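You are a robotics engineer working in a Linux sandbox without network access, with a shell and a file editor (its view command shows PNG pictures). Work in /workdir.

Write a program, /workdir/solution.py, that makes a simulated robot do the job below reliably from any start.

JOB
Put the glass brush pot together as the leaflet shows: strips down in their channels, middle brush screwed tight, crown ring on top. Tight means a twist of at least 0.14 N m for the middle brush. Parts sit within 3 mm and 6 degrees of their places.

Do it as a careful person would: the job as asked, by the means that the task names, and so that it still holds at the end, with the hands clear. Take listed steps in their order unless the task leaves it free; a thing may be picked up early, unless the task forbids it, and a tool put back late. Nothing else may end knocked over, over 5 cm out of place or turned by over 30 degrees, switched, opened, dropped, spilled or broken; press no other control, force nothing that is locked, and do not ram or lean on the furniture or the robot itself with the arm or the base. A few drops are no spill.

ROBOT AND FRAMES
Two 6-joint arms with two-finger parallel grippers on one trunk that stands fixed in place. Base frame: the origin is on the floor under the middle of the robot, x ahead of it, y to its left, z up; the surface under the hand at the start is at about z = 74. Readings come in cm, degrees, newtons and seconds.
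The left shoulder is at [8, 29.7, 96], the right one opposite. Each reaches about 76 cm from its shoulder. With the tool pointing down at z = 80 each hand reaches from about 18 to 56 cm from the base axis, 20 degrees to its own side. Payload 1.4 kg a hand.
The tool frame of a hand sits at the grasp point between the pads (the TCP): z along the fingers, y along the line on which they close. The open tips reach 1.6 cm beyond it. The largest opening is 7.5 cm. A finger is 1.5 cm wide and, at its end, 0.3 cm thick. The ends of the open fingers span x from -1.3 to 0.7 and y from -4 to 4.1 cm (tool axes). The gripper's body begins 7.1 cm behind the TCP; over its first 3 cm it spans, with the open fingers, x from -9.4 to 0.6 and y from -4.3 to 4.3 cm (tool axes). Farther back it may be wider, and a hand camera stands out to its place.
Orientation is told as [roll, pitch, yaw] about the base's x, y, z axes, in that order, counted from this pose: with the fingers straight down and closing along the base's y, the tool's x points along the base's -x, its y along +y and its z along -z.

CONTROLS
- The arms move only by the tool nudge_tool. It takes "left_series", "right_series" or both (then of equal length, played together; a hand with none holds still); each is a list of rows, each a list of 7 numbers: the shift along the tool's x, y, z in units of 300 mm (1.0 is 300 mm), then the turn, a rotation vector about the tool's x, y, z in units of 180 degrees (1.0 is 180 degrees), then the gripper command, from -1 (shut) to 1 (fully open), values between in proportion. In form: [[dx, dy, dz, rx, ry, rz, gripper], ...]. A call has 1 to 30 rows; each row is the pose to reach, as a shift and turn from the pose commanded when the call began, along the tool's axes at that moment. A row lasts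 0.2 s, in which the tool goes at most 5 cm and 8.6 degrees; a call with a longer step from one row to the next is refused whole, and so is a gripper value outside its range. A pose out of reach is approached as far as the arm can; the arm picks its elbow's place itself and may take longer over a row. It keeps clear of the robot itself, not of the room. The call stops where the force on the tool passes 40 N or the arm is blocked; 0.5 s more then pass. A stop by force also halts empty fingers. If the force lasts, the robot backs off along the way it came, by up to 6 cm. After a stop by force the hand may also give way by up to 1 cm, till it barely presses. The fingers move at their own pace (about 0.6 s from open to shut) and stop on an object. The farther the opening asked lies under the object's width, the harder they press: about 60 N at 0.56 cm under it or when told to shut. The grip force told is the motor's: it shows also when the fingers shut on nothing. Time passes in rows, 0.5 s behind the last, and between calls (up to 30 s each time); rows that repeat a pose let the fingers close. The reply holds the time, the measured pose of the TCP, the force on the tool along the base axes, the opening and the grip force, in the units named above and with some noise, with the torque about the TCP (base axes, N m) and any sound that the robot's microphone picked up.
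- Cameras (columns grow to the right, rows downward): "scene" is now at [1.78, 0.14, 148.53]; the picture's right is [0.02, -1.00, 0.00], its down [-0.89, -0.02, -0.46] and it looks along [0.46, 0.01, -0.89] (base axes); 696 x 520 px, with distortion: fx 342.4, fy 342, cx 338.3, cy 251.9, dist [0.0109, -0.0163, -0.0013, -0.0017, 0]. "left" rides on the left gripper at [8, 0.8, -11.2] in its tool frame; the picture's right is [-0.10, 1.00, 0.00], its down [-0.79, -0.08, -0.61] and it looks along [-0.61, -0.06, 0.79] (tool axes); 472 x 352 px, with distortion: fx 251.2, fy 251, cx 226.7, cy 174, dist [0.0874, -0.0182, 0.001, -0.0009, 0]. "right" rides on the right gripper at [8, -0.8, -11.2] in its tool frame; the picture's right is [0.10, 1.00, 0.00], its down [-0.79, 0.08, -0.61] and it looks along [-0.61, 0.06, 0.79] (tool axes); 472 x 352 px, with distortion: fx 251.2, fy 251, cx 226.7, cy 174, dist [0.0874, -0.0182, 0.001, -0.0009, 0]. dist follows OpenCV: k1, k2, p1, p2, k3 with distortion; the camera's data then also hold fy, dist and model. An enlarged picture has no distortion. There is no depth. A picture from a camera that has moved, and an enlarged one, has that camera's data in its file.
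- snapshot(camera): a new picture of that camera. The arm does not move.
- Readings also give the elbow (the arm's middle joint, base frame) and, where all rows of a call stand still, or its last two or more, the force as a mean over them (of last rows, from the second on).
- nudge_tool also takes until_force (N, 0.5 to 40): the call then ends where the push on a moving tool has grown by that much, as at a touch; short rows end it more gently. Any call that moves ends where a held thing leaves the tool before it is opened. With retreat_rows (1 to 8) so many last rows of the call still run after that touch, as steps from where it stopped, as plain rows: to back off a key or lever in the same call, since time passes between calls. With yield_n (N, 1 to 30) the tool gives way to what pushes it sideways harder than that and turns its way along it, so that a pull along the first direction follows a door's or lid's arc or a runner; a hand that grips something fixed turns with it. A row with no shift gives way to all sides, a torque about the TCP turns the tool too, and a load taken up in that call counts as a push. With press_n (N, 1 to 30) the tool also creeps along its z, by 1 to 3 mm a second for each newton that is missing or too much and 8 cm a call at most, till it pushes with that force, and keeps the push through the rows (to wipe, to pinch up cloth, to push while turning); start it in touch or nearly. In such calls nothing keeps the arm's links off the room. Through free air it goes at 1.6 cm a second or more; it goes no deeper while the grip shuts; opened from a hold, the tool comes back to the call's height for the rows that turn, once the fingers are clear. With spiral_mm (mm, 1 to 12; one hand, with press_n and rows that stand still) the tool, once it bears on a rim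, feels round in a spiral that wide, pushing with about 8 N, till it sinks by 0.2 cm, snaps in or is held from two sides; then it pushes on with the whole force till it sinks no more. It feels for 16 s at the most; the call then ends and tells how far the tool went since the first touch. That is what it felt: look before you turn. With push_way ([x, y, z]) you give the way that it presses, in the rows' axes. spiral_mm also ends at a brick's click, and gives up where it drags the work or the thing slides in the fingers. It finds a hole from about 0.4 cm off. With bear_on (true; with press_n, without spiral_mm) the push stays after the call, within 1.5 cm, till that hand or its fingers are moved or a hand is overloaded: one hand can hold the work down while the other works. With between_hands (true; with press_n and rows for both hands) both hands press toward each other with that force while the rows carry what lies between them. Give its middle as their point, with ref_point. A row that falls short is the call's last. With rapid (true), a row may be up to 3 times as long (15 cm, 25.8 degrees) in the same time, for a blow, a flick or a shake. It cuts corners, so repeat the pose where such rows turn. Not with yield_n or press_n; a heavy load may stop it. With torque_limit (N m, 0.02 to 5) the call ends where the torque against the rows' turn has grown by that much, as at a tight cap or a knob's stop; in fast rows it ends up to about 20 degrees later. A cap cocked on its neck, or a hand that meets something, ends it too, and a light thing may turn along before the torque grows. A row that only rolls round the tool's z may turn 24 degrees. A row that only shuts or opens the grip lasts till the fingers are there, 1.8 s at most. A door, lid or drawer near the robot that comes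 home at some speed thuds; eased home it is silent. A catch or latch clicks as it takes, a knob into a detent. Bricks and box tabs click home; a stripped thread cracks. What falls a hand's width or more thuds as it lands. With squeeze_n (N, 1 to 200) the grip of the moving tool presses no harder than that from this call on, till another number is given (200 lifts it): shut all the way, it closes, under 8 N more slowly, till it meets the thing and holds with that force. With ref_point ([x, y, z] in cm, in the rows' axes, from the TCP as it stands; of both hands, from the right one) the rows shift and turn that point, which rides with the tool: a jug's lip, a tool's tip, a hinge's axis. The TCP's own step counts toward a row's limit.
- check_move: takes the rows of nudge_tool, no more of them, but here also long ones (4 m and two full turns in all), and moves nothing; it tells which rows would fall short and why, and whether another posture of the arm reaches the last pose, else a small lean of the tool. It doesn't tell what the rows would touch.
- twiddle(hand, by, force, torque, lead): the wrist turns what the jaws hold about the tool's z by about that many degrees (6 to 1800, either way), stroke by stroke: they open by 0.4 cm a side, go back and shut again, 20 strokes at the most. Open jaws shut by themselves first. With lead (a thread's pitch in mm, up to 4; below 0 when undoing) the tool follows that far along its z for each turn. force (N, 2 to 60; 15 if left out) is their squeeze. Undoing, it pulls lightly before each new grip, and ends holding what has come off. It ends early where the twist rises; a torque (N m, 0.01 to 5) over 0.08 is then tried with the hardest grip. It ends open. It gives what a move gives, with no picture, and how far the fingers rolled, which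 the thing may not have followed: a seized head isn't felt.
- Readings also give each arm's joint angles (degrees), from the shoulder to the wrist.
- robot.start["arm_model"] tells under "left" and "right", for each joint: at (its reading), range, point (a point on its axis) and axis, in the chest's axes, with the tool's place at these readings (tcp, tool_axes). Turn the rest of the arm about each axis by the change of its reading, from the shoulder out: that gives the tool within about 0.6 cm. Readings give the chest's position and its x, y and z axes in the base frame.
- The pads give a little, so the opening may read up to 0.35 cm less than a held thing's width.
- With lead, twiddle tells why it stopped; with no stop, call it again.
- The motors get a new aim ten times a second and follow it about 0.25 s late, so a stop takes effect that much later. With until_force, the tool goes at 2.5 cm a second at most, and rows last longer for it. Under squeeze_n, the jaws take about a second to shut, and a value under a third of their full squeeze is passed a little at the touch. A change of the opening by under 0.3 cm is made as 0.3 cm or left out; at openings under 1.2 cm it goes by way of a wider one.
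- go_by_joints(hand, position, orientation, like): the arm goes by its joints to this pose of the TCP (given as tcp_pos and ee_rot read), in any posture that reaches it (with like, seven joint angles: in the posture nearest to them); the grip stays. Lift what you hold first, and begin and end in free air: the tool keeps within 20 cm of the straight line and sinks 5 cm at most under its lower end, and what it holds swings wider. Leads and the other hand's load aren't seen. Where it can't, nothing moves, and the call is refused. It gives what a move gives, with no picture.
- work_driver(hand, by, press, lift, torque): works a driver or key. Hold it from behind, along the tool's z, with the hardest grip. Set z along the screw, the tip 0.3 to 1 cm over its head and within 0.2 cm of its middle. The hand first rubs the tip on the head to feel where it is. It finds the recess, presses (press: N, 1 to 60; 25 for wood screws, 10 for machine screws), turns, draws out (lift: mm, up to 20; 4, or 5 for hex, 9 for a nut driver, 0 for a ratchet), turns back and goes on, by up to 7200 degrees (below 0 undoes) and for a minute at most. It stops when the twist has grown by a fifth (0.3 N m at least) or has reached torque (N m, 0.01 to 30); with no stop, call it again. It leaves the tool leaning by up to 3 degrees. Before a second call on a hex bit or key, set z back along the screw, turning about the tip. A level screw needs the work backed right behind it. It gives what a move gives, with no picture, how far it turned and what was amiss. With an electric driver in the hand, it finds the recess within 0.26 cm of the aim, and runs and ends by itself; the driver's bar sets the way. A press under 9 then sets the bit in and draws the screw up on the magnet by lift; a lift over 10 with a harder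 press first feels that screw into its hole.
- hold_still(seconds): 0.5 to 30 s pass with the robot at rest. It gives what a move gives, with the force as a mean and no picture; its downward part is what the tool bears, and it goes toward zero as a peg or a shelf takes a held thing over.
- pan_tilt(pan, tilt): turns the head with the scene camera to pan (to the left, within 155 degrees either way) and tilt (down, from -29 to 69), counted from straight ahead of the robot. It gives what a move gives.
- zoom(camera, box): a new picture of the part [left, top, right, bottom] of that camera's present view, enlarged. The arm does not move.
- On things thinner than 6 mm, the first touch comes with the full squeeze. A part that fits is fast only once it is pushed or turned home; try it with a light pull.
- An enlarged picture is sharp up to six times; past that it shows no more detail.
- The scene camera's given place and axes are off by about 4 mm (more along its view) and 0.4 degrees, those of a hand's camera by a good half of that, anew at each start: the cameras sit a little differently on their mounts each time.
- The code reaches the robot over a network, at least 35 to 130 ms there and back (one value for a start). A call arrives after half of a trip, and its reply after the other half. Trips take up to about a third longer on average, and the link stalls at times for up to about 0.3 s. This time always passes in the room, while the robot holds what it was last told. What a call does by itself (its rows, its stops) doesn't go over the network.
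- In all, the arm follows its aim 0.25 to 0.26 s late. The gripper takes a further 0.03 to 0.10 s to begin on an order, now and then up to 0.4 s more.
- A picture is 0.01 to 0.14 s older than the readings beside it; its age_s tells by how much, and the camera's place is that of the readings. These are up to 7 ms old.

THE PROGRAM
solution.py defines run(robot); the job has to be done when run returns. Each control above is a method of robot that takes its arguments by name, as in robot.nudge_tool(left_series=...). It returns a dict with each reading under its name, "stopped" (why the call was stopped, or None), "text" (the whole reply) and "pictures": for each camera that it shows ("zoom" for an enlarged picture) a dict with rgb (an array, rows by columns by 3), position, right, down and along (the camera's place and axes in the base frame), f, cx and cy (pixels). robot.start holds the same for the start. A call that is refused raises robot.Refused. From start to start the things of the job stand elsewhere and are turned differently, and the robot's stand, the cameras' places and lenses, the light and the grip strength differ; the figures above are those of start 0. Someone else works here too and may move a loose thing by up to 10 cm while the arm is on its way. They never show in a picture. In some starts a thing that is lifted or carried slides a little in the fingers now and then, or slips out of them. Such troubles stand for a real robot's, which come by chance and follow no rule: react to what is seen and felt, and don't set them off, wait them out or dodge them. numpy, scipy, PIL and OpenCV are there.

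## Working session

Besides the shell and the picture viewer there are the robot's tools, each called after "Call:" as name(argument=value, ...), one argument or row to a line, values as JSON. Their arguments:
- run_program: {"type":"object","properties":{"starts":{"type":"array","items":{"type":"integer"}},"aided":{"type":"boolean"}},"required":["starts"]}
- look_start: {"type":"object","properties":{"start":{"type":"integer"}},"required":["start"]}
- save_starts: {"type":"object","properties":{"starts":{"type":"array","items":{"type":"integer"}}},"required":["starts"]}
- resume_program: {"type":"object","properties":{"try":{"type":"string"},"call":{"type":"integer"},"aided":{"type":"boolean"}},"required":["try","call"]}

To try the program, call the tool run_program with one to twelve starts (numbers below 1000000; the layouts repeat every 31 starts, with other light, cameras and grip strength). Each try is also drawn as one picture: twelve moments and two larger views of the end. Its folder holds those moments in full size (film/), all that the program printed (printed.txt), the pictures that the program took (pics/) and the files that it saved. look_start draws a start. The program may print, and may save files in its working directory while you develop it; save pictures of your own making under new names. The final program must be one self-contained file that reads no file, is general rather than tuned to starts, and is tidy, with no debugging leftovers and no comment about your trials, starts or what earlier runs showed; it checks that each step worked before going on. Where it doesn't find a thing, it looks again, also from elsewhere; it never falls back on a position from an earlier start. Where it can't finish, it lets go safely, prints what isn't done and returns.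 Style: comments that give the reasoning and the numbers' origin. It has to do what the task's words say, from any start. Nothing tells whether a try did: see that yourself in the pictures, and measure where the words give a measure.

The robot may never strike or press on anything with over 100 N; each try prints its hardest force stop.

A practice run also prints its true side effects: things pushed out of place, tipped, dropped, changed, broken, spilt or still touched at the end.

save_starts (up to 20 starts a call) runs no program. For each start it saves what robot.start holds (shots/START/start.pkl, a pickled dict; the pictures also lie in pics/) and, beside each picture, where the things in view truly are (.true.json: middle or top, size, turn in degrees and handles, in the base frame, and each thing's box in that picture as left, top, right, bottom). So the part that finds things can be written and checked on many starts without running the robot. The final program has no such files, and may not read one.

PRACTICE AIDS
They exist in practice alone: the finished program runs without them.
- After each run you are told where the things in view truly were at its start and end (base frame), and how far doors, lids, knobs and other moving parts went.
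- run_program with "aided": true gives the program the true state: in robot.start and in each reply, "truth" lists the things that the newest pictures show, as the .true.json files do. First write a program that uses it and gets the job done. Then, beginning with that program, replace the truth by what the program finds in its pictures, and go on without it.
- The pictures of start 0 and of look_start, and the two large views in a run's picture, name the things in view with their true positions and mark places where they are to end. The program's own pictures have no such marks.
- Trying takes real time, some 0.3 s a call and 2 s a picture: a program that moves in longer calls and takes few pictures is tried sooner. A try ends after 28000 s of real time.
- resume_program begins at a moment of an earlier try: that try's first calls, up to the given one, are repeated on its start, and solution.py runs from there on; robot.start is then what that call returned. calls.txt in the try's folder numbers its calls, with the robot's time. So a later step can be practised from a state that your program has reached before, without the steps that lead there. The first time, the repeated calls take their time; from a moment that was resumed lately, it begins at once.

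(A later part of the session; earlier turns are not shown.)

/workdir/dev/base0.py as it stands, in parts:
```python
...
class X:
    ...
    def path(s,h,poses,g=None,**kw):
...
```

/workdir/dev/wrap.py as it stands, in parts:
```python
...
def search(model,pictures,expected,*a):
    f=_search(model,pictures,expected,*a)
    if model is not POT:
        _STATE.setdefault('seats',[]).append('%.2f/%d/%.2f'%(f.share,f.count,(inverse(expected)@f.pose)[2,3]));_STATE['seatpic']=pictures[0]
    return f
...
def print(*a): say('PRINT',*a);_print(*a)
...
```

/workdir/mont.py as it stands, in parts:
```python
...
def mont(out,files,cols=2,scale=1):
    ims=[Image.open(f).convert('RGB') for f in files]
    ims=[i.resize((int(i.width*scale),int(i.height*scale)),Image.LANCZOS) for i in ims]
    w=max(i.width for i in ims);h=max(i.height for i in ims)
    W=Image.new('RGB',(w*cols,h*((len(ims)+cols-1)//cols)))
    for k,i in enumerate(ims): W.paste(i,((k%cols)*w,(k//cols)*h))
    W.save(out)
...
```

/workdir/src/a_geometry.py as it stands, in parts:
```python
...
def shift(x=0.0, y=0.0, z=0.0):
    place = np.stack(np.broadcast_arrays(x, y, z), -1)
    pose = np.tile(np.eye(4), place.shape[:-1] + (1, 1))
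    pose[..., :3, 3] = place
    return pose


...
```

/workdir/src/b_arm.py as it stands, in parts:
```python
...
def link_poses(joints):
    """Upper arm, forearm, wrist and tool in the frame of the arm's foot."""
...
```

```bash
cd /workdir; cat > dev/t_lay.py <<'E'
from dev.lib import *
run,a,b=sys.argv[1],int(sys.argv[2]),int(sys.argv[3])
for e in log(run):
    if a<=e['n']<=b:
        tr=[(np.round(t['centre'],1).tolist(),t.get('tilt')) for t in e['truth'] if 'strip' in t['name'] and 'tray' not in t['name'] and abs(t['centre'][2]-82.3)>0.3]
        if e['kind']=='send':
            foot=shift(6,30 if e['arm']=='left' else -30,96)
            print(e['n'],e['arm'],'tool',(foot@link_poses(e['q'])[3])[:3,3],'q',e['q'].round(),'gap',e['gap'],'op',round(e['opening'],2),e['held'],e['stopped'],e['options'],len(e['path']),'F',e['force'])
        else: print(e['n'],e['kind'],tr)
E
./py dev/t_lay.py 017_start2 338 356; ./py dev/t_lay.py 017_start5 286 303; ./py dev/t_lay.py 017_start1 345 362
```

```text
338 recognise [([60.6, -6.0, 75.7], 90)]
339 left tool [59.27  0.32 79.03] q [-37.  60. -16. -86.  17. -68.] gap 3.4 op 3.38 False None {} 4 F [-8.9  4.9  2.7]
340 left tool [61.01 -0.04 77.37] q [-36.  66. -23. -85.  16. -68.] gap 3.4 op 3.38 False None {} 5 F [-3.7  1.9  1.4]
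341 left tool [61.46 -0.3  77.79] q [-36.  66. -24. -86.  16. -69.] gap 0.34 op 0.0 False None {'squeeze_n': 20} 1 F [ 2.1 -0.6  0.1]
343 left tool [60.83  0.24 83.12] q [-36.  59. -25. -75.  16. -69.] gap 0.34 op 0.0 True None {} 6 F [ 0.1 -0.1 -1.6]
344 left tool [61.35  4.83 88.57] q [-32.  49. -20. -71.  13. -72.] gap 0.34 op 0.0 True None {} 4 F [-1.4 -0.3 -2.3]
345 left tool [35.54 36.96 84.87] q [ -6.  32.  16. -36.  43.  22.] gap 0.34 op 0.0 True None {} 18 F [-0.6  1.3 -0.9]
346 left tool [35.45 37.13 78.19] q [ -6.  41.  20. -49.  43.  22.] gap 0.34 op 0.0 True None {} 9 F [ 0.2 -0.1  1.3]
347 left tool [35.45 37.09 78.19] q [ -6.  41.  20. -50.  43.  22.] gap 1.73 op 1.74 False None {} 1 F [-0.4  0.6  0.9]
348 left tool [35.71 33.1  82.39] q [-13.  38.  13. -34.  42.  30.] gap 1.73 op 1.74 False None {} 6 F [-5.2  3.3  0.8]
349 left tool [ 21.93  49.33 105.94] q [ 51. -15.  10. -20.  -0.  -0.] gap 1.73 op 1.74 False None {'rapid': True} 7 F [ 0.6 -1.2 -4. ]
352 left tool [27.66 44.   92.53] q [ 29. -15.  41. -46.  -5. -52.] gap 1.73 op 1.74 False None {'rapid': True} 7 F [ 2.7  0.1 -2.1]
353 locate [([48.6, 77.7, 1.5], 88)]
354 left tool [32.57 37.72 92.  ] q [  -2.   -4.   37.  -36.   16. -103.] gap 1.73 op 1.74 False None {'rapid': True} 8 F [ 3.3 -1.4  0. ]
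355 locate [([48.6, 77.7, 1.5], 88)]
356 left tool [ 22.35  49.29 105.9 ] q [ 50. -15.  10. -20.  -0.  -0.] gap 1.73 op 1.74 False None {'rapid': True} 13 F [ 0.4 -0.4 -0.2]
286 left tool [58.14 19.46 79.12] q [-11.  49.  -9. -62.  14.  87.] gap 2.11 op 2.07 False None {} 1 F [-2.7  0.2 -1.6]
287 left tool [59.11 19.8  77.12] q [-11.  53. -11. -63.  14.  86.] gap 2.11 op 2.07 False None {} 5 F [-2.4  0.   0.4]
288 left tool [59.21 19.95 76.99] q [-10.  53. -12. -63.  14.  86.] gap 2.11 op 2.07 False None {} 1 F [-1.4  0.   0.4]
289 left tool [59.42 19.83 77.  ] q [-10.  53. -12. -64.  14.  86.] gap 0.34 op 0.0 False None {'squeeze_n': 20} 1 F [ 0.9 -0.3  0.1]
291 left tool [59.   19.91 83.2 ] q [-10.  47. -16. -52.  14.  86.] gap 0.34 op 0.0 True None {} 6 F [ 0.3  0.  -0.8]
292 left tool [58.19 20.45 83.84] q [-10.  45. -14. -52.  13.  85.] gap 0.34 op 0.0 True None {} 4 F [ 5.  -1.8 -0.6]
293 left tool [31.18 47.94 84.89] q [ 43.  18.  25. -49. -20. -24.] gap 0.34 op 0.0 True None {} 14 F [ 3.   1.  -0.2]
294 left tool [31.19 48.04 78.23] q [ 43.  27.  31. -64. -20. -24.] gap 0.34 op 0.0 True None {} 9 F [ 0.2 -0.9  1.1]
295 left tool [31.15 47.95 78.2 ] q [ 43.  27.  31. -63. -21. -24.] gap 1.73 op 1.74 False None {} 1 F [-1.2 -0.1  0.6]
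296 left tool [29.31 48.82 83.56] q [ 47.  19.  27. -50. -21. -27.] gap 1.73 op 1.74 False None {} 6 F [ 0.1 -1.6 -1.5]
297 left tool [ 22.08  49.38 105.9 ] q [ 51. -15.  10. -20.  -1.  -1.] gap 1.73 op 1.74 False None {'rapid': True} 6 F [ 1.8  1.2 -0.8]
300 left tool [21.41 56.74 93.33] q [ 52.  12.  13. -27.   3. -49.] gap 1.73 op 1.74 False None {'rapid': True} 6 F [-1.9 -0.8 -0.4]
301 locate [([50.2, 84.3, 1.1], 90)]
302 left tool [33.95 50.42 92.55] q [ 44.  24.  -1. -18.  -2.  74.] gap 1.73 op 1.74 False None {'rapid': True} 10 F [5.1 4.  0.7]
303 locate [([50.2, 84.3, 1.1], 90)]
345 recognise [([58.9, -2.0, 75.8], 84)]
346 left tool [61.52  3.79 78.87] q [-27.  64. -34. -57. -10. -96.] gap 4.41 op 4.43 False None {} 4 F [ 1.  -0.6  0.4]
347 left tool [62.57  2.56 76.94] q [-27.  70. -41. -56.  -9. -96.] gap 4.41 op 4.43 False None {} 5 F [-12.8   6.4   0.7]
348 left tool [62.83  2.64 77.1 ] q [-27.  70. -42. -56.  -9. -96.] gap 1.23 op 0.0 False None {'squeeze_n': 20} 1 F [-8.6  4.4  1.5]
350 left tool [62.43  2.83 83.01] q [-27.  66. -48. -45.  -9. -96.] gap 1.23 op 0.0 True None {} 6 F [-4.5  2.1 -1.4]
351 left tool [41.66 40.34 86.94] q [ 18.  40. -13. -16. -19. -65.] gap 1.23 op 0.0 True None {} 16 F [ 3.9  1.5 -0.9]
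352 left tool [38.89 43.11 84.03] q [ 24.  39.  -5. -22. -18. -70.] gap 1.23 op 0.0 True None {} 4 F [2.9 1.1 0.7]
353 left tool [39.07 43.19 77.59] q [ 24.  45.   0. -34. -18. -70.] gap 1.23 op 0.0 True None {} 9 F [1.3 2.1 1.2]
354 left tool [38.97 43.21 77.41] q [ 24.  45.   1. -34. -18. -70.] gap 2.64 op 2.63 False None {} 1 F [-1.4  0.3 -0.2]
355 left tool [38.72 45.16 82.77] q [ 27.  42.  -6. -22. -18. -73.] gap 2.64 op 2.63 False None {} 6 F [-1.3 -1.2 -1.5]
356 left tool [ 22.17  49.45 106.11] q [ 50. -15.  10. -20.  -0.  -0.] gap 2.64 op 2.63 False None {'rapid': True} 9 F [2.6 2.3 2. ]
359 left tool [23.44 41.41 96.87] q [ 25.  -5.  22. -13.  -3. -59.] gap 2.64 op 2.63 False None {'rapid': True} 8 F [-0.1 -0.1  1.1]
360 locate [([41.7, 72.3, 1.1], 90)]
361 left tool [33.02 32.38 93.27] q [-14.  12.  18. -14.  16. -92.] gap 2.64 op 2.63 False None {'rapid': True} 7 F [-1.5  2.   0.1]
362 locate [([41.7, 72.3, 1.1], 90)]
```

```bash
cd /workdir; ls runs/017_start2/pics | sed -n 1,5p; ls runs/017_start2/pics | wc -l; ls runs/017_start2/pics | grep -E "^3(3[6-9]|4[0-9]|5[0-3])"; cat mont.py | head -30
```

```text
000_left.json
000_left.png
000_right.json
000_right.png
000_scene.json
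1290
340_zoom.json
340_zoom.png
343_zoom.json
343_zoom.png
345_zoom.json
345_zoom.png
346_zoom.json
346_zoom.png
347_zoom.json
347_zoom.png
352_zoom.json
352_zoom.png
353_zoom.json
353_zoom.png
import sys
from PIL import Image
def mont(out,files,cols=2,scale=1):
    ims=[Image.open(f).convert('RGB') for f in files]
    ims=[i.resize((int(i.width*scale),int(i.height*scale)),Image.LANCZOS) for i in ims]
    w=max(i.width for i in ims);h=max(i.height for i in ims)
    W=Image.new('RGB',(w*cols,h*((len(ims)+cols-1)//cols)))
    for k,i in enumerate(ims): W.paste(i,((k%cols)*w,(k//cols)*h))
    W.save(out)
if __name__=='__main__':
    mont('view/'+sys.argv[1]+'.png',sys.argv[4:],int(sys.argv[2]),float(sys.argv[3]))
```

```bash
cd /workdir; cat > dev/callpic.py <<'E'
import sys,glob,re
sys.path.insert(0,'/workdir')
from mont import mont
files=[]
for a in sys.argv[2:]:
    run,n=a.split(':')
    calls=[l.split() for l in open(f'/workdir/runs/{run}/calls.txt')]
    z=[int(c[0]) for c in calls if c and c[0].isdigit() and c[-1]=='zoom']
    pics=sorted(glob.glob(f'/workdir/runs/{run}/pics/*_zoom.png'),key=lambda f:int(re.search(r'(\d+)_zoom',f).group(1)))
    k=min(range(len(z)),key=lambda i:abs(z[i]-int(n)));print(a,z[k],pics[k]);files.append(pics[k])
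mont('/workdir/view/a.png',files,int(sys.argv[1]),1)
E
./py dev/callpic.py 3 017_start2:342 017_start2:350 017_start5:290 017_start5:298 017_start1:349 017_start1:357
```

```text
017_start2:342 342 /workdir/runs/017_start2/pics/384_zoom.png
017_start2:350 350 /workdir/runs/017_start2/pics/393_zoom.png
017_start5:290 290 /workdir/runs/017_start5/pics/329_zoom.png
017_start5:298 298 /workdir/runs/017_start5/pics/338_zoom.png
017_start1:349 349 /workdir/runs/017_start1/pics/391_zoom.png
017_start1:357 357 /workdir/runs/017_start1/pics/400_zoom.png
```

View /workdir/view/a.png

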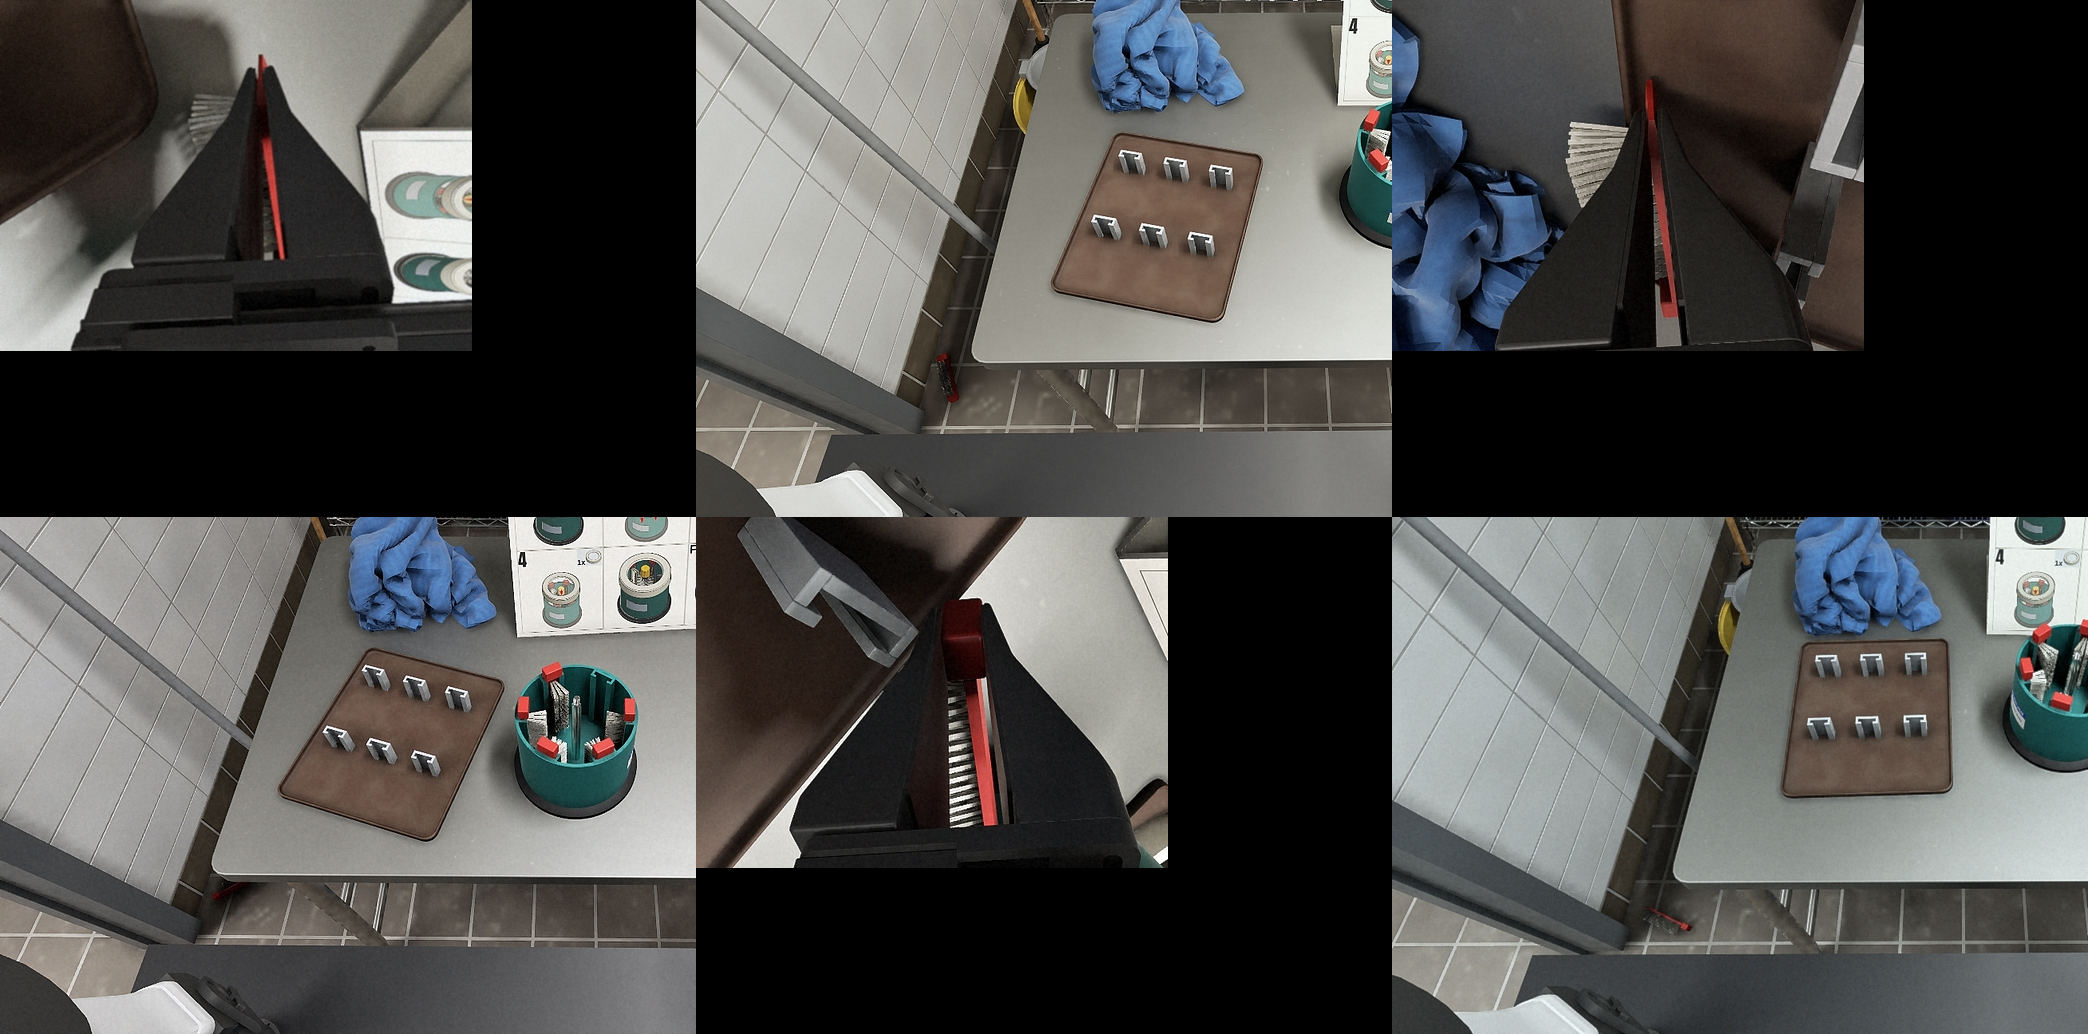

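```bash
cd /workdir; for s in 12 18; do echo == $s; grep -E "TAKE|PRINT|LAY|located|gap|!|SEATS" runs/017_start$s/trace.txt | cut -c1-170 | awk 'NR<=75' | grep -v "located STRIP None" | tail -48; done
```

```text
== 12
[40 t52 r126 c10] located BRUSH [ 36.94 -38.23  76.09] z [ 0.21  0.98 -0.01] x [-0.03 -0.01 -1.  ] share 0.61 like 64.12
[45 t58 r144 c13] located RING [ 57.74 -41.76  75.82] z [0.01 0.   1.  ] x [-0.28 -0.96  0.  ] share 0.51 like 112.22
[48 t61 r156 c16] SEATS strip [0, 1, 2, 3, 4, 5] 0.08/3/1.11 0.00/0/0.00 0.00/0/0.00 0.00/0/0.00 0.00/0/0.00 0.00/0/0.00
[57 t71 r193 c23] located STRIP [38.38 29.69 74.96] z [-0.11  0.99 -0.  ] x [ 0.99  0.11 -0.1 ] share 0.99 like 27.75
[60 t77 r209 c26] located STRIP [60.18 14.21 76.32] z [ 0.29 -0.95  0.09] x [ 0.02 -0.09 -1.  ] share 0.98 like 29.81
[62 t81 r221 c29] located STRIP [38.41  9.87 74.91] z [ 0.28 -0.96  0.  ] x [-0.96 -0.28 -0.09] share 0.96 like 23.53
[64 t86 r232 c31] located STRIP [43.81 21.45 75.44] z [-0.26 -0.97  0.01] x [-0.96  0.26 -0.09] share 0.92 like 22.24
[66 t90 r246 c34] located STRIP [72.18 37.04 75.56] z [0.35 0.94 0.  ] x [-0.89  0.33  0.3 ] share 0.98 like 16.43
[68 t95 r262 c37] located STRIP [56.41 28.81 75.43] z [-0.41 -0.91  0.  ] x [-0.91  0.41 -0.09] share 0.86 like 19.75
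[68 t95 r267 c41] TAKE  left STRIP [38.03 29.42 75.12] w1.3 z12.2 lean75 open 3.70 q [ 24.  37.  25. -52. -12.  70.]
[75 t111 r291 c41]   gap 1.22
[107 t158 r435 c56] SEATS strip [0, 2, 3, 4, 5] 0.08/3/1.14 0.89/34/-0.01 0.00/0/0.00 0.00/0/0.00 0.00/0/0.00 0.00/0/0.00
[110 t164 r444 c57] TAKE  left STRIP [43.55 21.54 75.43] w1.3 z12.2 lean90 open 3.70 q [-28.  38.  14. -58.   1. -79.]
[118 t175 r467 c58]   gap 1.22
[145 t210 r577 c67] SEATS strip [2, 3, 4, 5] 0.97/28/-0.12 0.95/36/-0.01 0.00/0/0.00 0.00/0/0.00 0.00/0/0.00 0.00/0/0.00
[148 t216 r591 c68] TAKE  right STRIP [38.17 10.1  75.12] w1.3 z12.2 lean75 open 3.70 q [  37.   48.    2.  -64.   14. -110.]
[156 t228 r620 c68]   gap 1.22
[185 t267 r759 c79] SEATS strip [3, 4, 5] 0.97/28/-0.12 0.95/36/-0.02 0.94/29/0.02 0.00/0/0.00 0.00/0/0.00 0.00/0/0.00
[188 t274 r773 c80] TAKE  left STRIP [59.98 14.02 76.31] w2.4 z2.9 lean120 open 3.80 q [ -7.  61. -29. -48. -31. -63.]
[195 t282 r789 c81]   gap 2.28
[197 t288 r805 c81] TAKE  right STRIP [35.97 12.93 85.05] w2.4 z12.2 lean45 open 4.80 q [ 36.  40.  -8. -47.  29. -95.]
[204 t296 r837 c83]   gap 2.30
[235 t337 r981 c93] SEATS strip [4, 5] 0.97/28/-0.12 0.95/36/-0.02 0.94/29/0.03 0.93/28/0.02 0.00/0/0.00 0.00/0/0.00
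[239 t345 r1000 c93] TAKE  left STRIP [56.2  28.8  75.25] w3.1 z3.2 lean75 open 5.50 q [  2.  58. -24. -47.  11.  61.]
[244 t352 r1014 c94]   gap 2.90
[247 t360 r1032 c95] TAKE  right STRIP [45.98 21.56 93.26] w1.3 z12.2 lean75 open 3.70 q [  47.   39.   19. -156.   42.   56.]
[255 t370 r1056 c96]   gap 1.22
[293 t420 r1199 c108] SEATS strip [4] 0.97/28/-0.12 0.95/36/-0.01 0.97/30/0.05 0.97/29/0.02 0.00/0/0.00 0.97/28/-0.09
[297 t428 r1212 c109] TAKE ROUGH roll -75 left STRIP [72.19 37.04 75.62] w2.2 z8.3 lean105 open 3.01 q [  15.   69.  -18. -110.  -15.   69.]
[303 t437 r1225 c109]   gap 1.84
[305 t439 r1229 c109] LAY DOWN
[346 t512 r1394 c131] PRINT Setback: no strip is within reach.
[349 t518 r1410 c135] SEATS strip [4] 0.97/28/-0.12 0.95/36/-0.02 0.94/29/0.03 0.97/29/0.03 0.00/0/0.00 0.97/28/-0.09
[400 t613 r1632 c174] PRINT Setback: no strip is within reach.
[403 t619 r1656 c178] SEATS strip [4] 0.97/28/-0.13 0.95/36/-0.01 0.97/30/0.04 0.97/29/0.04 0.00/0/0.00 0.97/28/-0.09
[418 t642 r1706 c180] PRINT Setback: the left camera finds no place to look from.
[421 t647 r1722 c184] SEATS strip [4] 0.97/28/-0.12 0.95/36/-0.01 0.94/29/0.01 0.97/29/0.02 0.00/0/0.00 0.97/28/-0.09
[450 t695 r1824 c195] PRINT Setback: no strip is within reach.
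[453 t698 r1835 c198] SEATS strip [4] 0.97/28/-0.12 0.95/36/-0.02 0.94/29/0.03 0.97/29/0.03 0.00/0/0.00 0.97/28/-0.09
[496 t783 r2010 c234] PRINT Setback: no strip is within reach.
[499 t786 r2021 c237] SEATS strip [4] 0.97/28/-0.13 0.95/36/-0.02 0.94/29/0.03 0.93/28/0.03 0.00/0/0.00 0.97/28/-0.09
[526 t831 r2115 c247] PRINT Setback: no strip is within reach.
[529 t834 r2126 c251] SEATS strip [4] 0.97/28/-0.12 0.95/36/-0.02 0.94/29/0.03 0.93/28/0.03 0.00/0/0.00 0.97/28/-0.09
[566 t901 r2273 c270] PRINT Setback: no strip is within reach.
[569 t904 r2285 c273] SEATS strip [4] 0.97/28/-0.12 0.95/36/-0.01 0.94/29/0.03 0.97/29/0.02 0.00/0/0.00 0.97/28/-0.09
== 18
[270 t386 r1121 c109] LAY DOWN
[278 t400 r1150 c111] PRINT Setback: no strip is within reach.
[280 t400 r1157 c115] SEATS strip [2, 4, 5] 1.00/31/-0.09 1.00/33/-0.01 0.00/0/0.00 1.00/32/-0.04 0.00/0/0.00 0.04/2/2.13
[284 t409 r1174 c119] located STRIP [66.27  3.67 74.93] z [-0.39 -0.92  0.01] x [-0.92  0.39 -0.08] share 0.96 like 22.14
[288 t417 r1186 c120] PRINT Setback: no strip is within reach.
[290 t417 r1199 c124] SEATS strip [2, 4, 5] 1.00/31/-0.09 0.97/32/-0.01 0.00/0/0.00 1.00/32/-0.03 0.00/0/0.00 0.04/2/2.13
[294 t426 r1218 c129] located STRIP [66.2   3.67 75.  ] z [-0.39 -0.92  0.  ] x [-0.92  0.39 -0.09] share 0.96 like 22.15
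[298 t433 r1231 c129] TAKE ROUGH roll 30 left STRIP [66.37  3.64 75.13] w1.0 z0.8 lean75 open 3.41 q [-18.  79. -56. -57.  11.  87.]
[309 t448 r1257 c130]    ! nudge_tool stopped in row 1 (left hand): the force on the tool passed its limit at 40 N (the readings are from after the stop); the commanded p
[309 t448 r1257 c130] PRINT Setback: the fingers closed to 0.0 cm on something 1.0 cm wide.
[314 t453 r1274 c134] SEATS strip [2, 4, 5] 1.00/30/-0.09 0.97/32/-0.01 0.00/0/0.00 1.00/32/-0.03 0.00/0/0.00 0.04/2/2.13
[319 t464 r1295 c139] located STRIP [67.81  2.98 75.03] z [-0.61 -0.79  0.  ] x [-0.79  0.61 -0.08] share 0.94 like 19.46
[326 t478 r1326 c147] located STRIP [67.88  2.98 74.95] z [-0.61 -0.79  0.  ] x [-0.79  0.61 -0.09] share 0.95 like 21.40
[333 t500 r1370 c157] PRINT Setback: no strip is within reach.
[337 t503 r1381 c160] SEATS strip [2, 4, 5] 1.00/31/-0.09 0.94/31/-0.01 0.00/0/0.00 1.00/32/-0.03 0.00/0/0.00 0.04/2/2.13
[341 t512 r1400 c166] located STRIP [67.78  2.99 75.08] z [-0.6  -0.8  -0.01] x [-0.79  0.6  -0.09] share 0.92 like 19.77
[345 t520 r1412 c167] PRINT Setback: no strip is within reach.
[347 t520 r1420 c170] SEATS strip [2, 4, 5] 1.00/31/-0.09 1.00/33/-0.01 0.00/0/0.00 1.00/32/-0.03 0.00/0/0.00 0.04/2/2.13
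[351 t530 r1437 c176] located STRIP [67.86  2.98 75.  ] z [-0.61 -0.79  0.01] x [-0.79  0.61 -0.09] share 0.96 like 20.98
[355 t538 r1450 c177] PRINT Setback: no strip is within reach.
[357 t538 r1458 c180] SEATS strip [2, 4, 5] 1.00/30/-0.09 0.97/32/-0.01 0.00/0/0.00 1.00/32/-0.03 0.00/0/0.00 0.04/2/2.13
[361 t546 r1475 c185] located STRIP [67.77  2.98 75.08] z [-0.61 -0.79  0.01] x [-0.79  0.61 -0.09] share 0.93 like 21.23
[366 t556 r1490 c186] PRINT Setback: no strip is within reach.
[369 t558 r1499 c189] SEATS strip [2, 4, 5] 1.00/31/-0.09 0.97/32/-0.01 0.00/0/0.00 1.00/32/-0.04 0.00/0/0.00 0.04/2/2.13
[373 t567 r1517 c194] located STRIP [67.84  2.97 75.  ] z [-0.61 -0.79  0.01] x [-0.79  0.61 -0.09] share 0.96 like 22.63
[376 t573 r1528 c195] PRINT Setback: no strip is within reach.
[378 t573 r1535 c198] SEATS strip [2, 4, 5] 1.00/31/-0.09 0.97/32/-0.01 0.00/0/0.00 1.00/32/-0.03 0.00/0/0.00 0.04/2/2.13
[382 t582 r1553 c203] located STRIP [67.87  2.97 74.97] z [-0.61 -0.79  0.  ] x [-0.79  0.61 -0.09] share 0.97 like 22.80
[385 t588 r1563 c203] PRINT Setback: no strip is within reach.
[387 t588 r1570 c206] SEATS strip [2, 4, 5] 1.00/31/-0.09 0.97/32/-0.01 0.00/0/0.00 1.00/32/-0.03 0.00/0/0.00 0.04/2/2.13
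[391 t597 r1586 c211] located STRIP [67.85  2.98 74.99] z [-0.61 -0.79  0.01] x [-0.79  0.61 -0.09] share 0.96 like 19.39
[394 t602 r1596 c212] PRINT Setback: no strip is within reach.
[396 t602 r1607 c216] SEATS strip [2, 4, 5] 1.00/31/-0.09 1.00/33/-0.01 0.00/0/0.00 1.00/32/-0.03 0.00/0/0.00 0.04/2/2.13
[400 t612 r1625 c220] located STRIP [67.96  2.98 74.85] z [-0.61 -0.79  0.01] x [-0.79  0.61 -0.08] share 0.96 like 22.78
[404 t619 r1637 c221] PRINT Setback: no strip is within reach.
[406 t619 r1645 c225] SEATS strip [2, 4, 5] 1.00/31/-0.09 1.00/33/-0.01 0.00/0/0.00 1.00/32/-0.03 0.00/0/0.00 0.04/2/2.13
[410 t628 r1665 c229] located STRIP [67.84  2.98 75.  ] z [-0.61 -0.79  0.01] x [-0.79  0.61 -0.09] share 0.97 like 19.71
[414 t635 r1678 c230] PRINT Setback: no strip is within reach.
[416 t635 r1684 c233] SEATS strip [2, 4, 5] 1.00/31/-0.09 1.00/33/-0.01 0.00/0/0.00 1.00/32/-0.03 0.00/0/0.00 0.04/2/2.13
[421 t644 r1704 c238] located STRIP [67.84  2.98 74.99] z [-0.61 -0.79  0.  ] x [-0.79  0.61 -0.09] share 0.96 like 22.91
[426 t653 r1720 c238] PRINT Setback: no strip is within reach.
[428 t653 r1726 c242] SEATS strip [2, 4, 5] 1.00/31/-0.09 0.97/32/-0.01 0.00/0/0.00 1.00/32/-0.03 0.00/0/0.00 0.04/2/2.13
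[432 t662 r1745 c247] located STRIP [67.76  2.99 75.11] z [-0.61 -0.8   0.  ] x [-0.79  0.6  -0.09] share 0.88 like 20.62
[436 t670 r1757 c247] PRINT Setback: no strip is within reach.
[439 t672 r1768 c251] SEATS strip [2, 4, 5] 1.00/31/-0.09 0.97/32/-0.01 0.00/0/0.00 1.00/32/-0.03 0.00/0/0.00 0.04/2/2.13
[443 t680 r1787 c255] located STRIP [67.87  2.98 74.96] z [-0.61 -0.79  0.  ] x [-0.79  0.61 -0.09] share 0.98 like 19.83
[447 t688 r1799 c256] PRINT Setback: no strip is within reach.
[450 t690 r1807 c260] SEATS strip [2, 4, 5] 1.00/31/-0.09 0.97/32/-0.01 0.00/0/0.00 1.00/32/-0.03 0.00/0/0.00 0.04/2/2.13
```

```bash
cd /workdir; grep -E "TAKE|PRINT|LAY|located|gap|!|SEATS|reach left" runs/017_start18/trace.txt | awk -F'[][ ]' '$2<=312' | cut -c1-170 | grep -vE "reach left 1 calls" | tail -42; ./py dev/t_lay.py 017_start18 298 310 | cut -c1-200; ./py dev/t_lay.py 017_start18 266 278 | cut -c1-200
```

```text
[61 t83 r227 c31] located STRIP [44.48 25.24 75.29] z [-0.18 -0.98 -0.  ] x [-0.98  0.18 -0.09] share 0.92 like 21.91
[63 t87 r242 c35] located STRIP [66.26  3.67 74.94] z [-0.39 -0.92  0.01] x [-0.92  0.39 -0.09] share 0.97 like 22.48
[65 t92 r253 c37] located STRIP [67.72 27.17 75.39] z [-0.03 -1.    0.01] x [-1.    0.03 -0.09] share 0.97 like 18.84
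[65 t92 r262 c41] TAKE  left STRIP [37.94 21.79 75.12] w1.3 z12.2 lean75 open 3.70 q [ 10.  39.  22. -49. -14.  77.]
[70 t105 r283 c41]   gap 1.20
[81 t124 r338 c45]   reach left 3 calls, off [-0.06 -0.06  0.09] 0.42 F [-1.4 -0.8  0.4]
[90 t130 r361 c46]   reach left 7 calls, off [-0.05 -0.07 -0.01] 0.41 F [ 5.5 -1.3 -0.3]
[112 t150 r419 c52]   reach left 4 calls, off [-0.02 -0.04 -0.08] 0.34 F [ 2.6 -1.1 -0.1]
[123 t158 r439 c53] PRINT Setback: the strip missed its place.
[129 t170 r483 c57] SEATS strip [0, 1, 2, 3, 4, 5] 0.00/0/0.00 0.00/0/0.00 0.00/0/0.00 0.00/0/0.00 0.00/0/0.00 0.04/2/2.13
[146 t205 r601 c70]   reach left 7 calls, off [-0.02 -0.17 -0.09] 0.30 F [ 6.4 -7.4  1. ]
[150 t208 r612 c71]   reach left 2 calls, off [ 0.01 -0.01 -0.11] 0.30 F [-6.6  8.  -3. ]
[167 t228 r684 c77] SEATS strip [0, 2, 3, 4, 5] 0.00/0/0.00 1.00/33/-0.01 0.00/0/0.00 0.00/0/0.00 0.00/0/0.00 0.04/2/2.13
[170 t235 r701 c78] TAKE  left STRIP [43.47  8.34 75.58] w1.3 z12.2 lean75 open 3.70 q [ -50.   46.    9.  -46.   21. -104.]
[175 t243 r717 c79]   reach left 2 calls, off [-0.08 -0.03 -0.19] 0.54 F [ 2.3 -6.5 -2. ]
[178 t246 r723 c79]   reach left 3 calls, off [-0.1   0.02  0.03] 0.20 F [-0.2  0.1  0.2]
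[179 t247 r726 c79]   gap 1.20
[189 t267 r787 c84]   reach left 2 calls, off [-0.   -0.05 -0.08] 0.28 F [-2.4  0.3  0. ]
[205 t287 r851 c89] SEATS strip [0, 2, 4, 5] 0.00/0/0.00 1.00/33/-0.01 0.00/0/0.00 1.00/32/-0.03 0.00/0/0.00 0.04/2/2.13
[208 t293 r865 c90] TAKE  left STRIP [44.49 25.26 75.55] w1.3 z12.2 lean90 open 3.70 q [-21.  40.  12. -55.   0. -78.]
[213 t301 r884 c91]   gap 1.20
[224 t319 r950 c96]   reach left 3 calls, off [-0.02  0.07 -0.17] 0.20 F [-1.8  1.5  0.4]
[239 t337 r1011 c101] SEATS strip [2, 4, 5] 1.00/30/-0.09 1.00/33/-0.01 0.00/0/0.00 1.00/32/-0.03 0.00/0/0.00 0.04/2/2.13
[241 t342 r1021 c103] TAKE ROUGH roll -15 left STRIP [56.27 19.31 75.45] w0.8 z0.7 lean90 open 3.22 q [-24.  60. -26. -41.   2. -73.]
[248 t353 r1037 c104]   reach left 4 calls, off [ 0.13  0.07 -0.03] 0.18 F [-6.5  2.3  1.6]
[249 t355 r1040 c104]   gap 0.32
[251 t357 r1044 c104] LAY DOWN
[259 t371 r1086 c108] TAKE ROUGH roll 30 left STRIP [68.05 26.99 75.63] w1.0 z0.6 lean105 open 3.41 q [ 12.  79. -53. -55. -24.  79.]
[263 t378 r1101 c109]   reach left 2 calls, off [ 0.09  0.05 -0.03] 0.37 F [ 0.1  0.  -0.4]
[267 t382 r1112 c109]   reach left 4 calls, off [-0.05 -0.08 -0.13] 0.31 F [13.9  3.7 -3.9]
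[268 t384 r1116 c109]   gap 0.32
[270 t386 r1121 c109] LAY DOWN
[278 t400 r1150 c111] PRINT Setback: no strip is within reach.
[280 t400 r1157 c115] SEATS strip [2, 4, 5] 1.00/31/-0.09 1.00/33/-0.01 0.00/0/0.00 1.00/32/-0.04 0.00/0/0.00 0.04/2/2.13
[284 t409 r1174 c119] located STRIP [66.27  3.67 74.93] z [-0.39 -0.92  0.01] x [-0.92  0.39 -0.08] share 0.96 like 22.14
[288 t417 r1186 c120] PRINT Setback: no strip is within reach.
[290 t417 r1199 c124] SEATS strip [2, 4, 5] 1.00/31/-0.09 0.97/32/-0.01 0.00/0/0.00 1.00/32/-0.03 0.00/0/0.00 0.04/2/2.13
[294 t426 r1218 c129] located STRIP [66.2   3.67 75.  ] z [-0.39 -0.92  0.  ] x [-0.92  0.39 -0.09] share 0.96 like 22.15
[298 t433 r1231 c129] TAKE ROUGH roll 30 left STRIP [66.37  3.64 75.13] w1.0 z0.8 lean75 open 3.41 q [-18.  79. -56. -57.  11.  87.]
[308 t445 r1252 c130]   reach left 7 calls, off [ 0.65 -0.28  1.14] 2.18 F [-6.2  2.3  8.7]
[309 t448 r1257 c130]    ! nudge_tool stopped in row 1 (left hand): the force on the tool passed its limit at 40 N (the readings are from after the stop); the commanded p
[309 t448 r1257 c130] PRINT Setback: the fingers closed to 0.0 cm on something 1.0 cm wide.
298 choose [([12.9, 71.5, 1.1], 90), ([34.4, 38.5, 1.5], 88), ([65.9, 3.4, 75.1], 90)]
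298 take [([12.9, 71.5, 1.1], 90), ([34.4, 38.5, 1.5], 88), ([65.9, 3.4, 75.1], 90)]
299 left tool [65.06  8.08 81.4 ] q [-19.  61. -31. -64.  11.  89.] gap 3.4 op 3.41 False None {'rapid': True} 13 F [ 8.5 -1.9 -0.7]
300 recognise [([12.9, 71.5, 1.1], 90), ([34.4, 38.5, 1.5], 88), ([65.9, 3.4, 75.1], 90)]
301 left tool [67.38  8.96 78.52] q [-18.  71. -44. -60.  12.  88.] gap 3.4 op 3.41 False None {} 4 F [ 9.2 -3.9 -0.7]
302 left tool [69.61  8.32 77.88] q [-18.  79. -59. -56.  12.  88.] gap 3.4 op 3.41 False None {} 5 F [ 9.6 -4.1  1.3]
303 left tool [69.58  8.42 77.83] q [-18.  78. -56. -58.  11.  88.] gap 3.4 op 3.41 False None {} 1 F [10.2 -4.7  2.6]
304 left tool [69.58  8.45 77.76] q [-18.  79. -58. -57.  11.  88.] gap 3.4 op 3.41 False None {} 1 F [ 8.8 -4.3  3.8]
305 left tool [69.55  8.46 77.66] q [-18.  79. -58. -56.  11.  88.] gap 3.36 op 3.41 False None {} 1 F [-8.1  3.   6. ]
306 left tool [69.53  8.49 77.71] q [-18.  78. -56. -58.  11.  88.] gap 3.36 op 3.41 False None {} 1 F [ 6.2 -3.1  5.6]
307 left tool [69.52  8.51 77.67] q [-18.  79. -57. -57.  11.  88.] gap 3.36 op 3.41 False None {} 1 F [ 5.4 -2.9  5.4]
308 left tool [69.47  8.53 77.55] q [-18.  79. -57. -58.  11.  88.] gap 3.36 op 3.41 False None {} 1 F [-6.2  2.3  8.7]
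309 left tool [67.87  9.25 75.07] q [-18.  80. -57. -54.  12.  88.] gap 0.0 op 0.0 False stopped in row 1 (left hand): the force on the tool passed its limit at 40 N (the readings are from after the s
310 left tool [68.32  9.15 75.41] q [-18.  81. -59. -54.  12.  88.] gap 1.4 op 1.4 False None {} 1 F [-1.1  0.2  0.4]
266 left tool [68.43 32.96 76.67] q [ 12.  79. -54. -53. -22.  79.] gap 3.44 op 3.41 False None {} 1 F [-3.1 -0.1  0.1]
267 left tool [68.42 32.94 76.84] q [ 12.  79. -54. -53. -23.  79.] gap 3.44 op 3.41 False None {} 1 F [13.9  3.7 -3.9]
268 left tool [68.96 32.88 78.17] q [ 12.  78. -53. -54. -24.  80.] gap 0.32 op 0.0 False None {'squeeze_n': 20} 1 F [-0.1  0.6  1. ]
270 left tool [68.33 32.87 83.23] q [ 12.  75. -60. -42. -23.  79.] gap 0.32 op 0.0 True None {} 6 F [ 5.9  1.1 -1.2]
271 left tool [32.26 49.2  83.72] q [ 46.   1.  61. -92.  -4. 110.] gap 0.32 op 0.0 True None {} 15 F [-1.1  0.  -1. ]
272 left tool [32.37 49.45 77.2 ] q [  46.   20.   65. -115.   -4.  110.] gap 0.32 op 0.0 True None {} 9 F [-0.6  0.7  1.5]
273 left tool [32.47 49.63 77.34] q [  46.   20.   65. -115.   -4.  110.] gap 1.72 op 1.72 False None {} 1 F [ 0.2 -0.7  0.8]
274 left tool [29.92 47.6  82.09] q [  47.   -1.   70. -100.   -5.  109.] gap 1.72 op 1.72 False None {} 5 F [ 1.1 -2.  -0.3]
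275 left tool [ 22.3   49.36 105.72] q [ 50. -15.  11. -21.  -0.   0.] gap 1.72 op 1.72 False None {'rapid': True} 9 F [-0.8 -0.3 -1.1]
277 left tool [ 22.13  49.4  105.87] q [ 50. -15.  10. -20.  -0.  -0.] gap 1.72 op 1.72 False None {'rapid': True} 4 F [ 0.1 -0.4 -0.6]
278 choose [([12.9, 71.5, 1.1], 90), ([34.4, 38.5, 1.5], 88), ([65.9, 3.4, 75.1], 90)]
```

```bash
cd /workdir; ./py dev/callpic.py 2 017_start18:283 017_start18:301 017_start12:304 017_start12:314
```

```text
017_start18:283 282 /workdir/runs/017_start18/pics/319_zoom.png
017_start18:301 300 /workdir/runs/017_start18/pics/338_zoom.png
017_start12:304 304 /workdir/runs/017_start12/pics/343_zoom.png
017_start12:314 314 /workdir/runs/017_start12/pics/354_zoom.png
```

View /workdir/view/a.png

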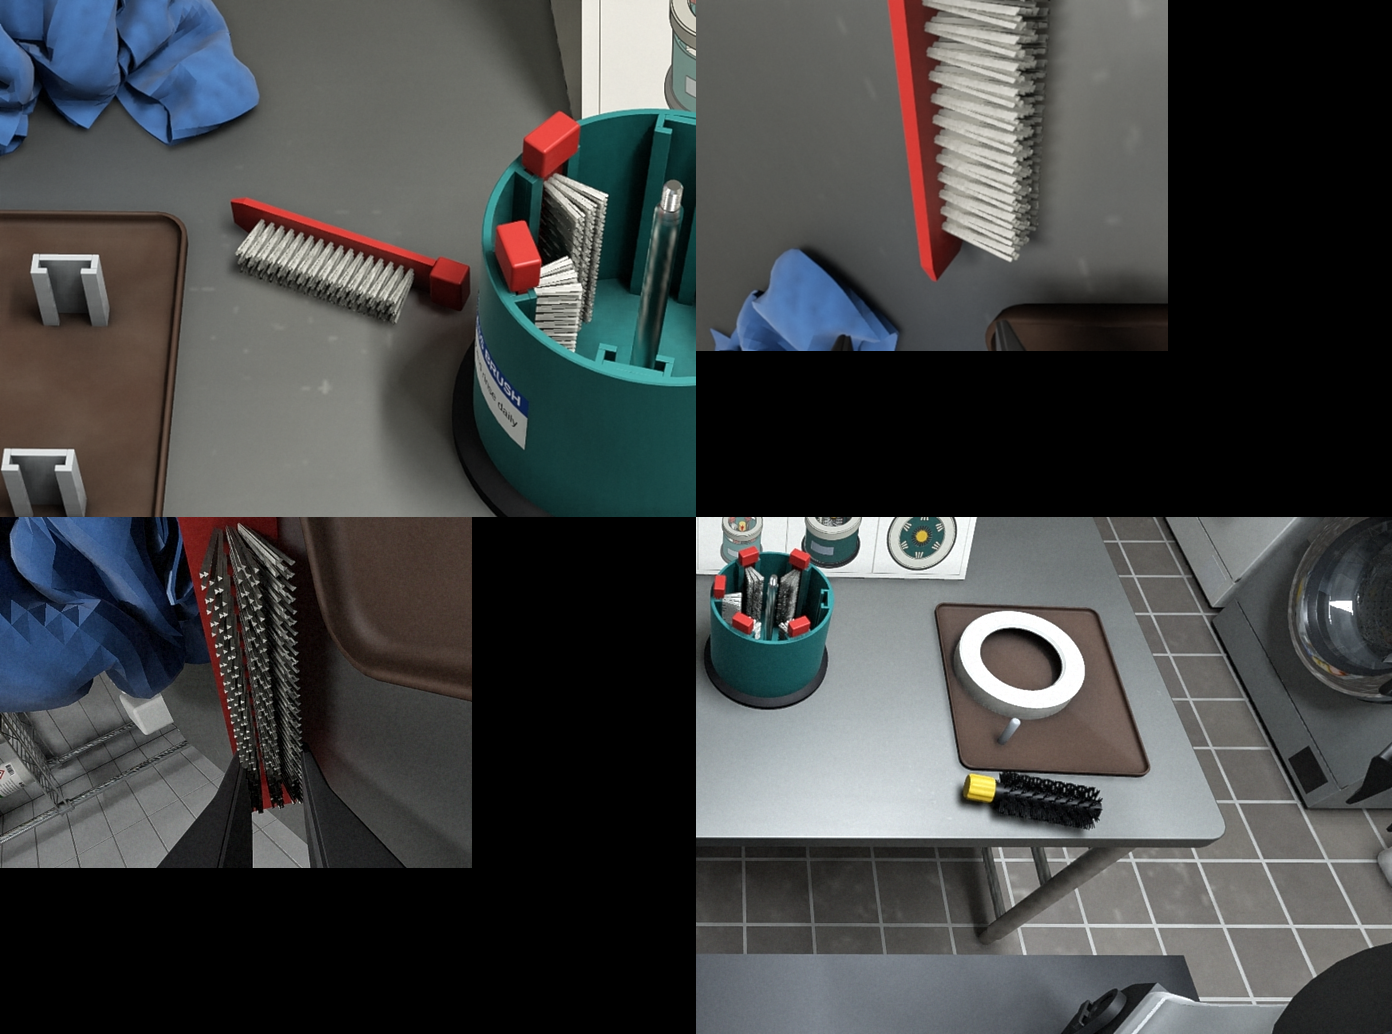

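```bash
cd /workdir; cat dev/t_pick.py; cat dev/fake.py | head -80
```

```text
import sys
from dev.fake import *
def job_at(e):
    job=Job(_Proxy(Fake()));b=job.bench;d=e['bench'];th=lambda l:[Thing(globals()[n],p) for n,p in l]
    b.pot=Thing(POT,d['pot']);b.furniture=th(d['furniture']);b.cloth=[Block(*c) for c in d['cloth']];b.loose=th(d['loose']);b.seated=th(d['seated']);job.rig.head=e['head']
    for a,s in zip(job.rig.arms,e['arms']): a.errors=s['errors'];a.joints=s['joints'];a.aim=s['aim']
    return job
from dev.fake import _Proxy
if __name__=='__main__':
  import builtins;P=builtins.print
  for r in sys.argv[1:]:
    e=[e for e in logs(r) if e['kind']=='choose' and e['part']=='STRIP'][-1];job=job_at(e);b=job.bench
    P(r,'cloth',[(c.low,c.high) for c in b.cloth][:1],'leaflet',b.furniture[0].pose[:3,3],b.furniture[0].pose[:3,0])
    for t in b.loose:
        if t.part is STRIP:
            P('  strip',placed(t.pose,[STRIP.middle])[0],'z',t.pose[:3,2],'x',t.pose[:3,0])
            cl,fu=b.cloth,b.furniture
            for name,c,f in (('all',cl,fu),('nocloth',[],fu),('noleaflet',cl,fu[1:]),('notray',cl,fu[:1]),('none',[],[])):
                b.cloth,b.furniture=c,f
                P('     ',name,[(int(np.isfinite(s).sum()),s.max().round(1)) for s in (job.planner.picks(a,t,STRIP.rough_grips)[0] for a in job.rig.arms)])
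            b.cloth,b.furniture=cl,fu
    c=job.planner.choose_roughly()
    if c: h=c[1];P('  ->',h.arm.name,'roll',np.degrees(np.arctan2(h.pose[1,1],h.pose[0,1])),'w',h.width,'open',h.opening,placed(h.pose,[(0,0,1.6)])[0],'dir',(c[0].pose@h.pose)[:3,2],'q',h.arm.solve(c[0].pose@h.pose))
"""Offline stand-in: ideal kinematics, vision stubbed. usage: fake.py run..."""
import os,sys,glob,pickle
os.makedirs('/tmp/fake',exist_ok=True)
for f in sorted(glob.glob('/workdir/src/[a-z]_*.py'))+['/workdir/dev/wrap.py']: exec(compile(open(f).read(),f,'exec'))
os.chdir('/tmp/fake')
_print=__import__('builtins').print
def say(*a): 
    if VERBOSE or str(a[0]).startswith(('SETB','Trace','RES','PRINT','LAY')): _print(f'[{_STATE["calls"]} t{_STATE["t"]:.0f} c{_time.process_time()-_C0:.0f}]',*a)
def keep(*a,**k): pass
VERBOSE='-v' in sys.argv
class Fake:
    class Refused(Exception): pass
    def __init__(s):
        s.start=pickle.load(open('/workdir/shots/0/start.pkl','rb'));s.t=0;s.width={'left':0,'right':0}
        s.pose={n:frame(Rotation.from_euler('xyz',s.start[n+'_ee_rot'],degrees=True).as_matrix(),s.start[n+'_tcp_pos'])@TOOL_DOWN for n in('left','right')};s.gap={'left':7.5,'right':7.5}
    def reply(s):
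        r=dict(t=s.t,stopped=None,text='',pictures={})
        for n,p in s.pose.items():
            r.update({n+'_tcp_pos':p[:3,3],n+'_ee_rot':Rotation.from_matrix((p@TOOL_DOWN)[:3,:3]).as_euler('xyz',degrees=True),n+'_contact_force':[0,0,0],n+'_wrist_torque':[0,0,0],n+'_finger_gap':s.gap[n]})
        return r
    def nudge_tool(s,**k):
        for n in('left','right'):
            rows=k.get(n+'_series')
            if rows:
                rows=np.array(rows);assert len(rows)<=30 and np.isfinite(rows).all()
                P=s.pose[n]@from_twist(np.c_[rows[:,:3]*30,rows[:,3:6]*np.pi]);Q=np.concatenate([s.pose[n][None],P])
                cm,dg=distance(Q[:-1],Q[1:]);m=3 if k.get('rapid') else 1
                assert cm.max()<=5*m and dg.max()<=8.6*m,(cm,dg)
                s.pose[n]=P[-1];s.gap[n]=max(3.75*(rows[-1,6]+1),s.width[n]);s.t+=.2*len(rows)+.6
        r=s.reply()
        if 'torque_limit' in k:
            s.turns=getattr(s,'turns',0)+1
            if s.turns>2:
                for n in('left','right'):
                    if k.get(n+'_series'): s.pose[n]=Q[1]
                r=s.reply();r['stopped']='torque'
        return r
    def hold_still(s,**k): return s.reply()
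    def zoom(s,camera,box):
        return dict(text='',pictures={'zoom':dict(rgb=np.zeros((20,20,3),np.uint8),f=100,cx=10,cy=10)})
class _F:
    def __init__(s,p): s.pose=p;s.seen=[p,p];s.share=1;s.likeness=30;s.count=100;s.counts=[50,np.random.randint(60)];s.covariance=np.eye(6)*1e-4;s.merit=40
Surveyor.recognise=lambda self,part,pictures,expected,*a,**k:_F(expected)
Surveyor.sight_pot=lambda self,arm,picture:picture.pose
Surveyor.update=lambda self,part,count:self.rig.park()
Surveyor.settle_in=lambda self:None
Surveyor.pot_now=lambda self,sh:self.bench.pot.pose
def _fs(self,part):
    self.rig.park();return [i for i,s in enumerate(self.bench.pot.pose@part.seats[:part.count]) if not any(t.part is part and length(t.pose[:3,3]-s[:3,3])<1 for t in self.bench.seated)]
Surveyor.find_seated=_fs
@_hook(Job,'close_on')
def _(old,self,arm,tool,width,sq): self.rig.robot._r.width[arm.name]=width[1];return old(self,arm,tool,width,sq)
def logs(path):
    out=[]
    with open(f'/workdir/runs/{path}/log.pkl','rb') as f:
        while True:
            try: out.append(pickle.load(f))
            except EOFError: return out
def mkjob(r):
    L=logs(r);e=[e for e in L if e['kind'] in('end','choose')][0];d=e['bench'];job=Job(_Proxy(Fake()));b=job.bench;th=lambda l:[Thing(globals()[n],p) for n,p in l]
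    b.pot=Thing(POT,d['pot']);b.furniture=th(d['furniture']);b.cloth=[Block(*c) for c in d['cloth']];b.loose=th(d['loose']);job.rig.head=e['head']
    if r[:3]<='012':
        for t in [b.pot]+b.loose: t.pose=shift(z=.25)@t.pose
    for t in b.loose: t.pose=shift(z=max(0,TABLE-t.corners[:,2].min()))@t.pose
    job.rig.park(blocks=[PLATE,MAST,UNEXPLORED]);return job
if __name__=='__main__':
  for r in [a for a in sys.argv[1:] if a[0]!='-']:
    job=mkjob(r)
    try: job.do()
    except Exception: say(traceback.format_exc())
    say('RESULT',r,len(job.bench.seated))
```

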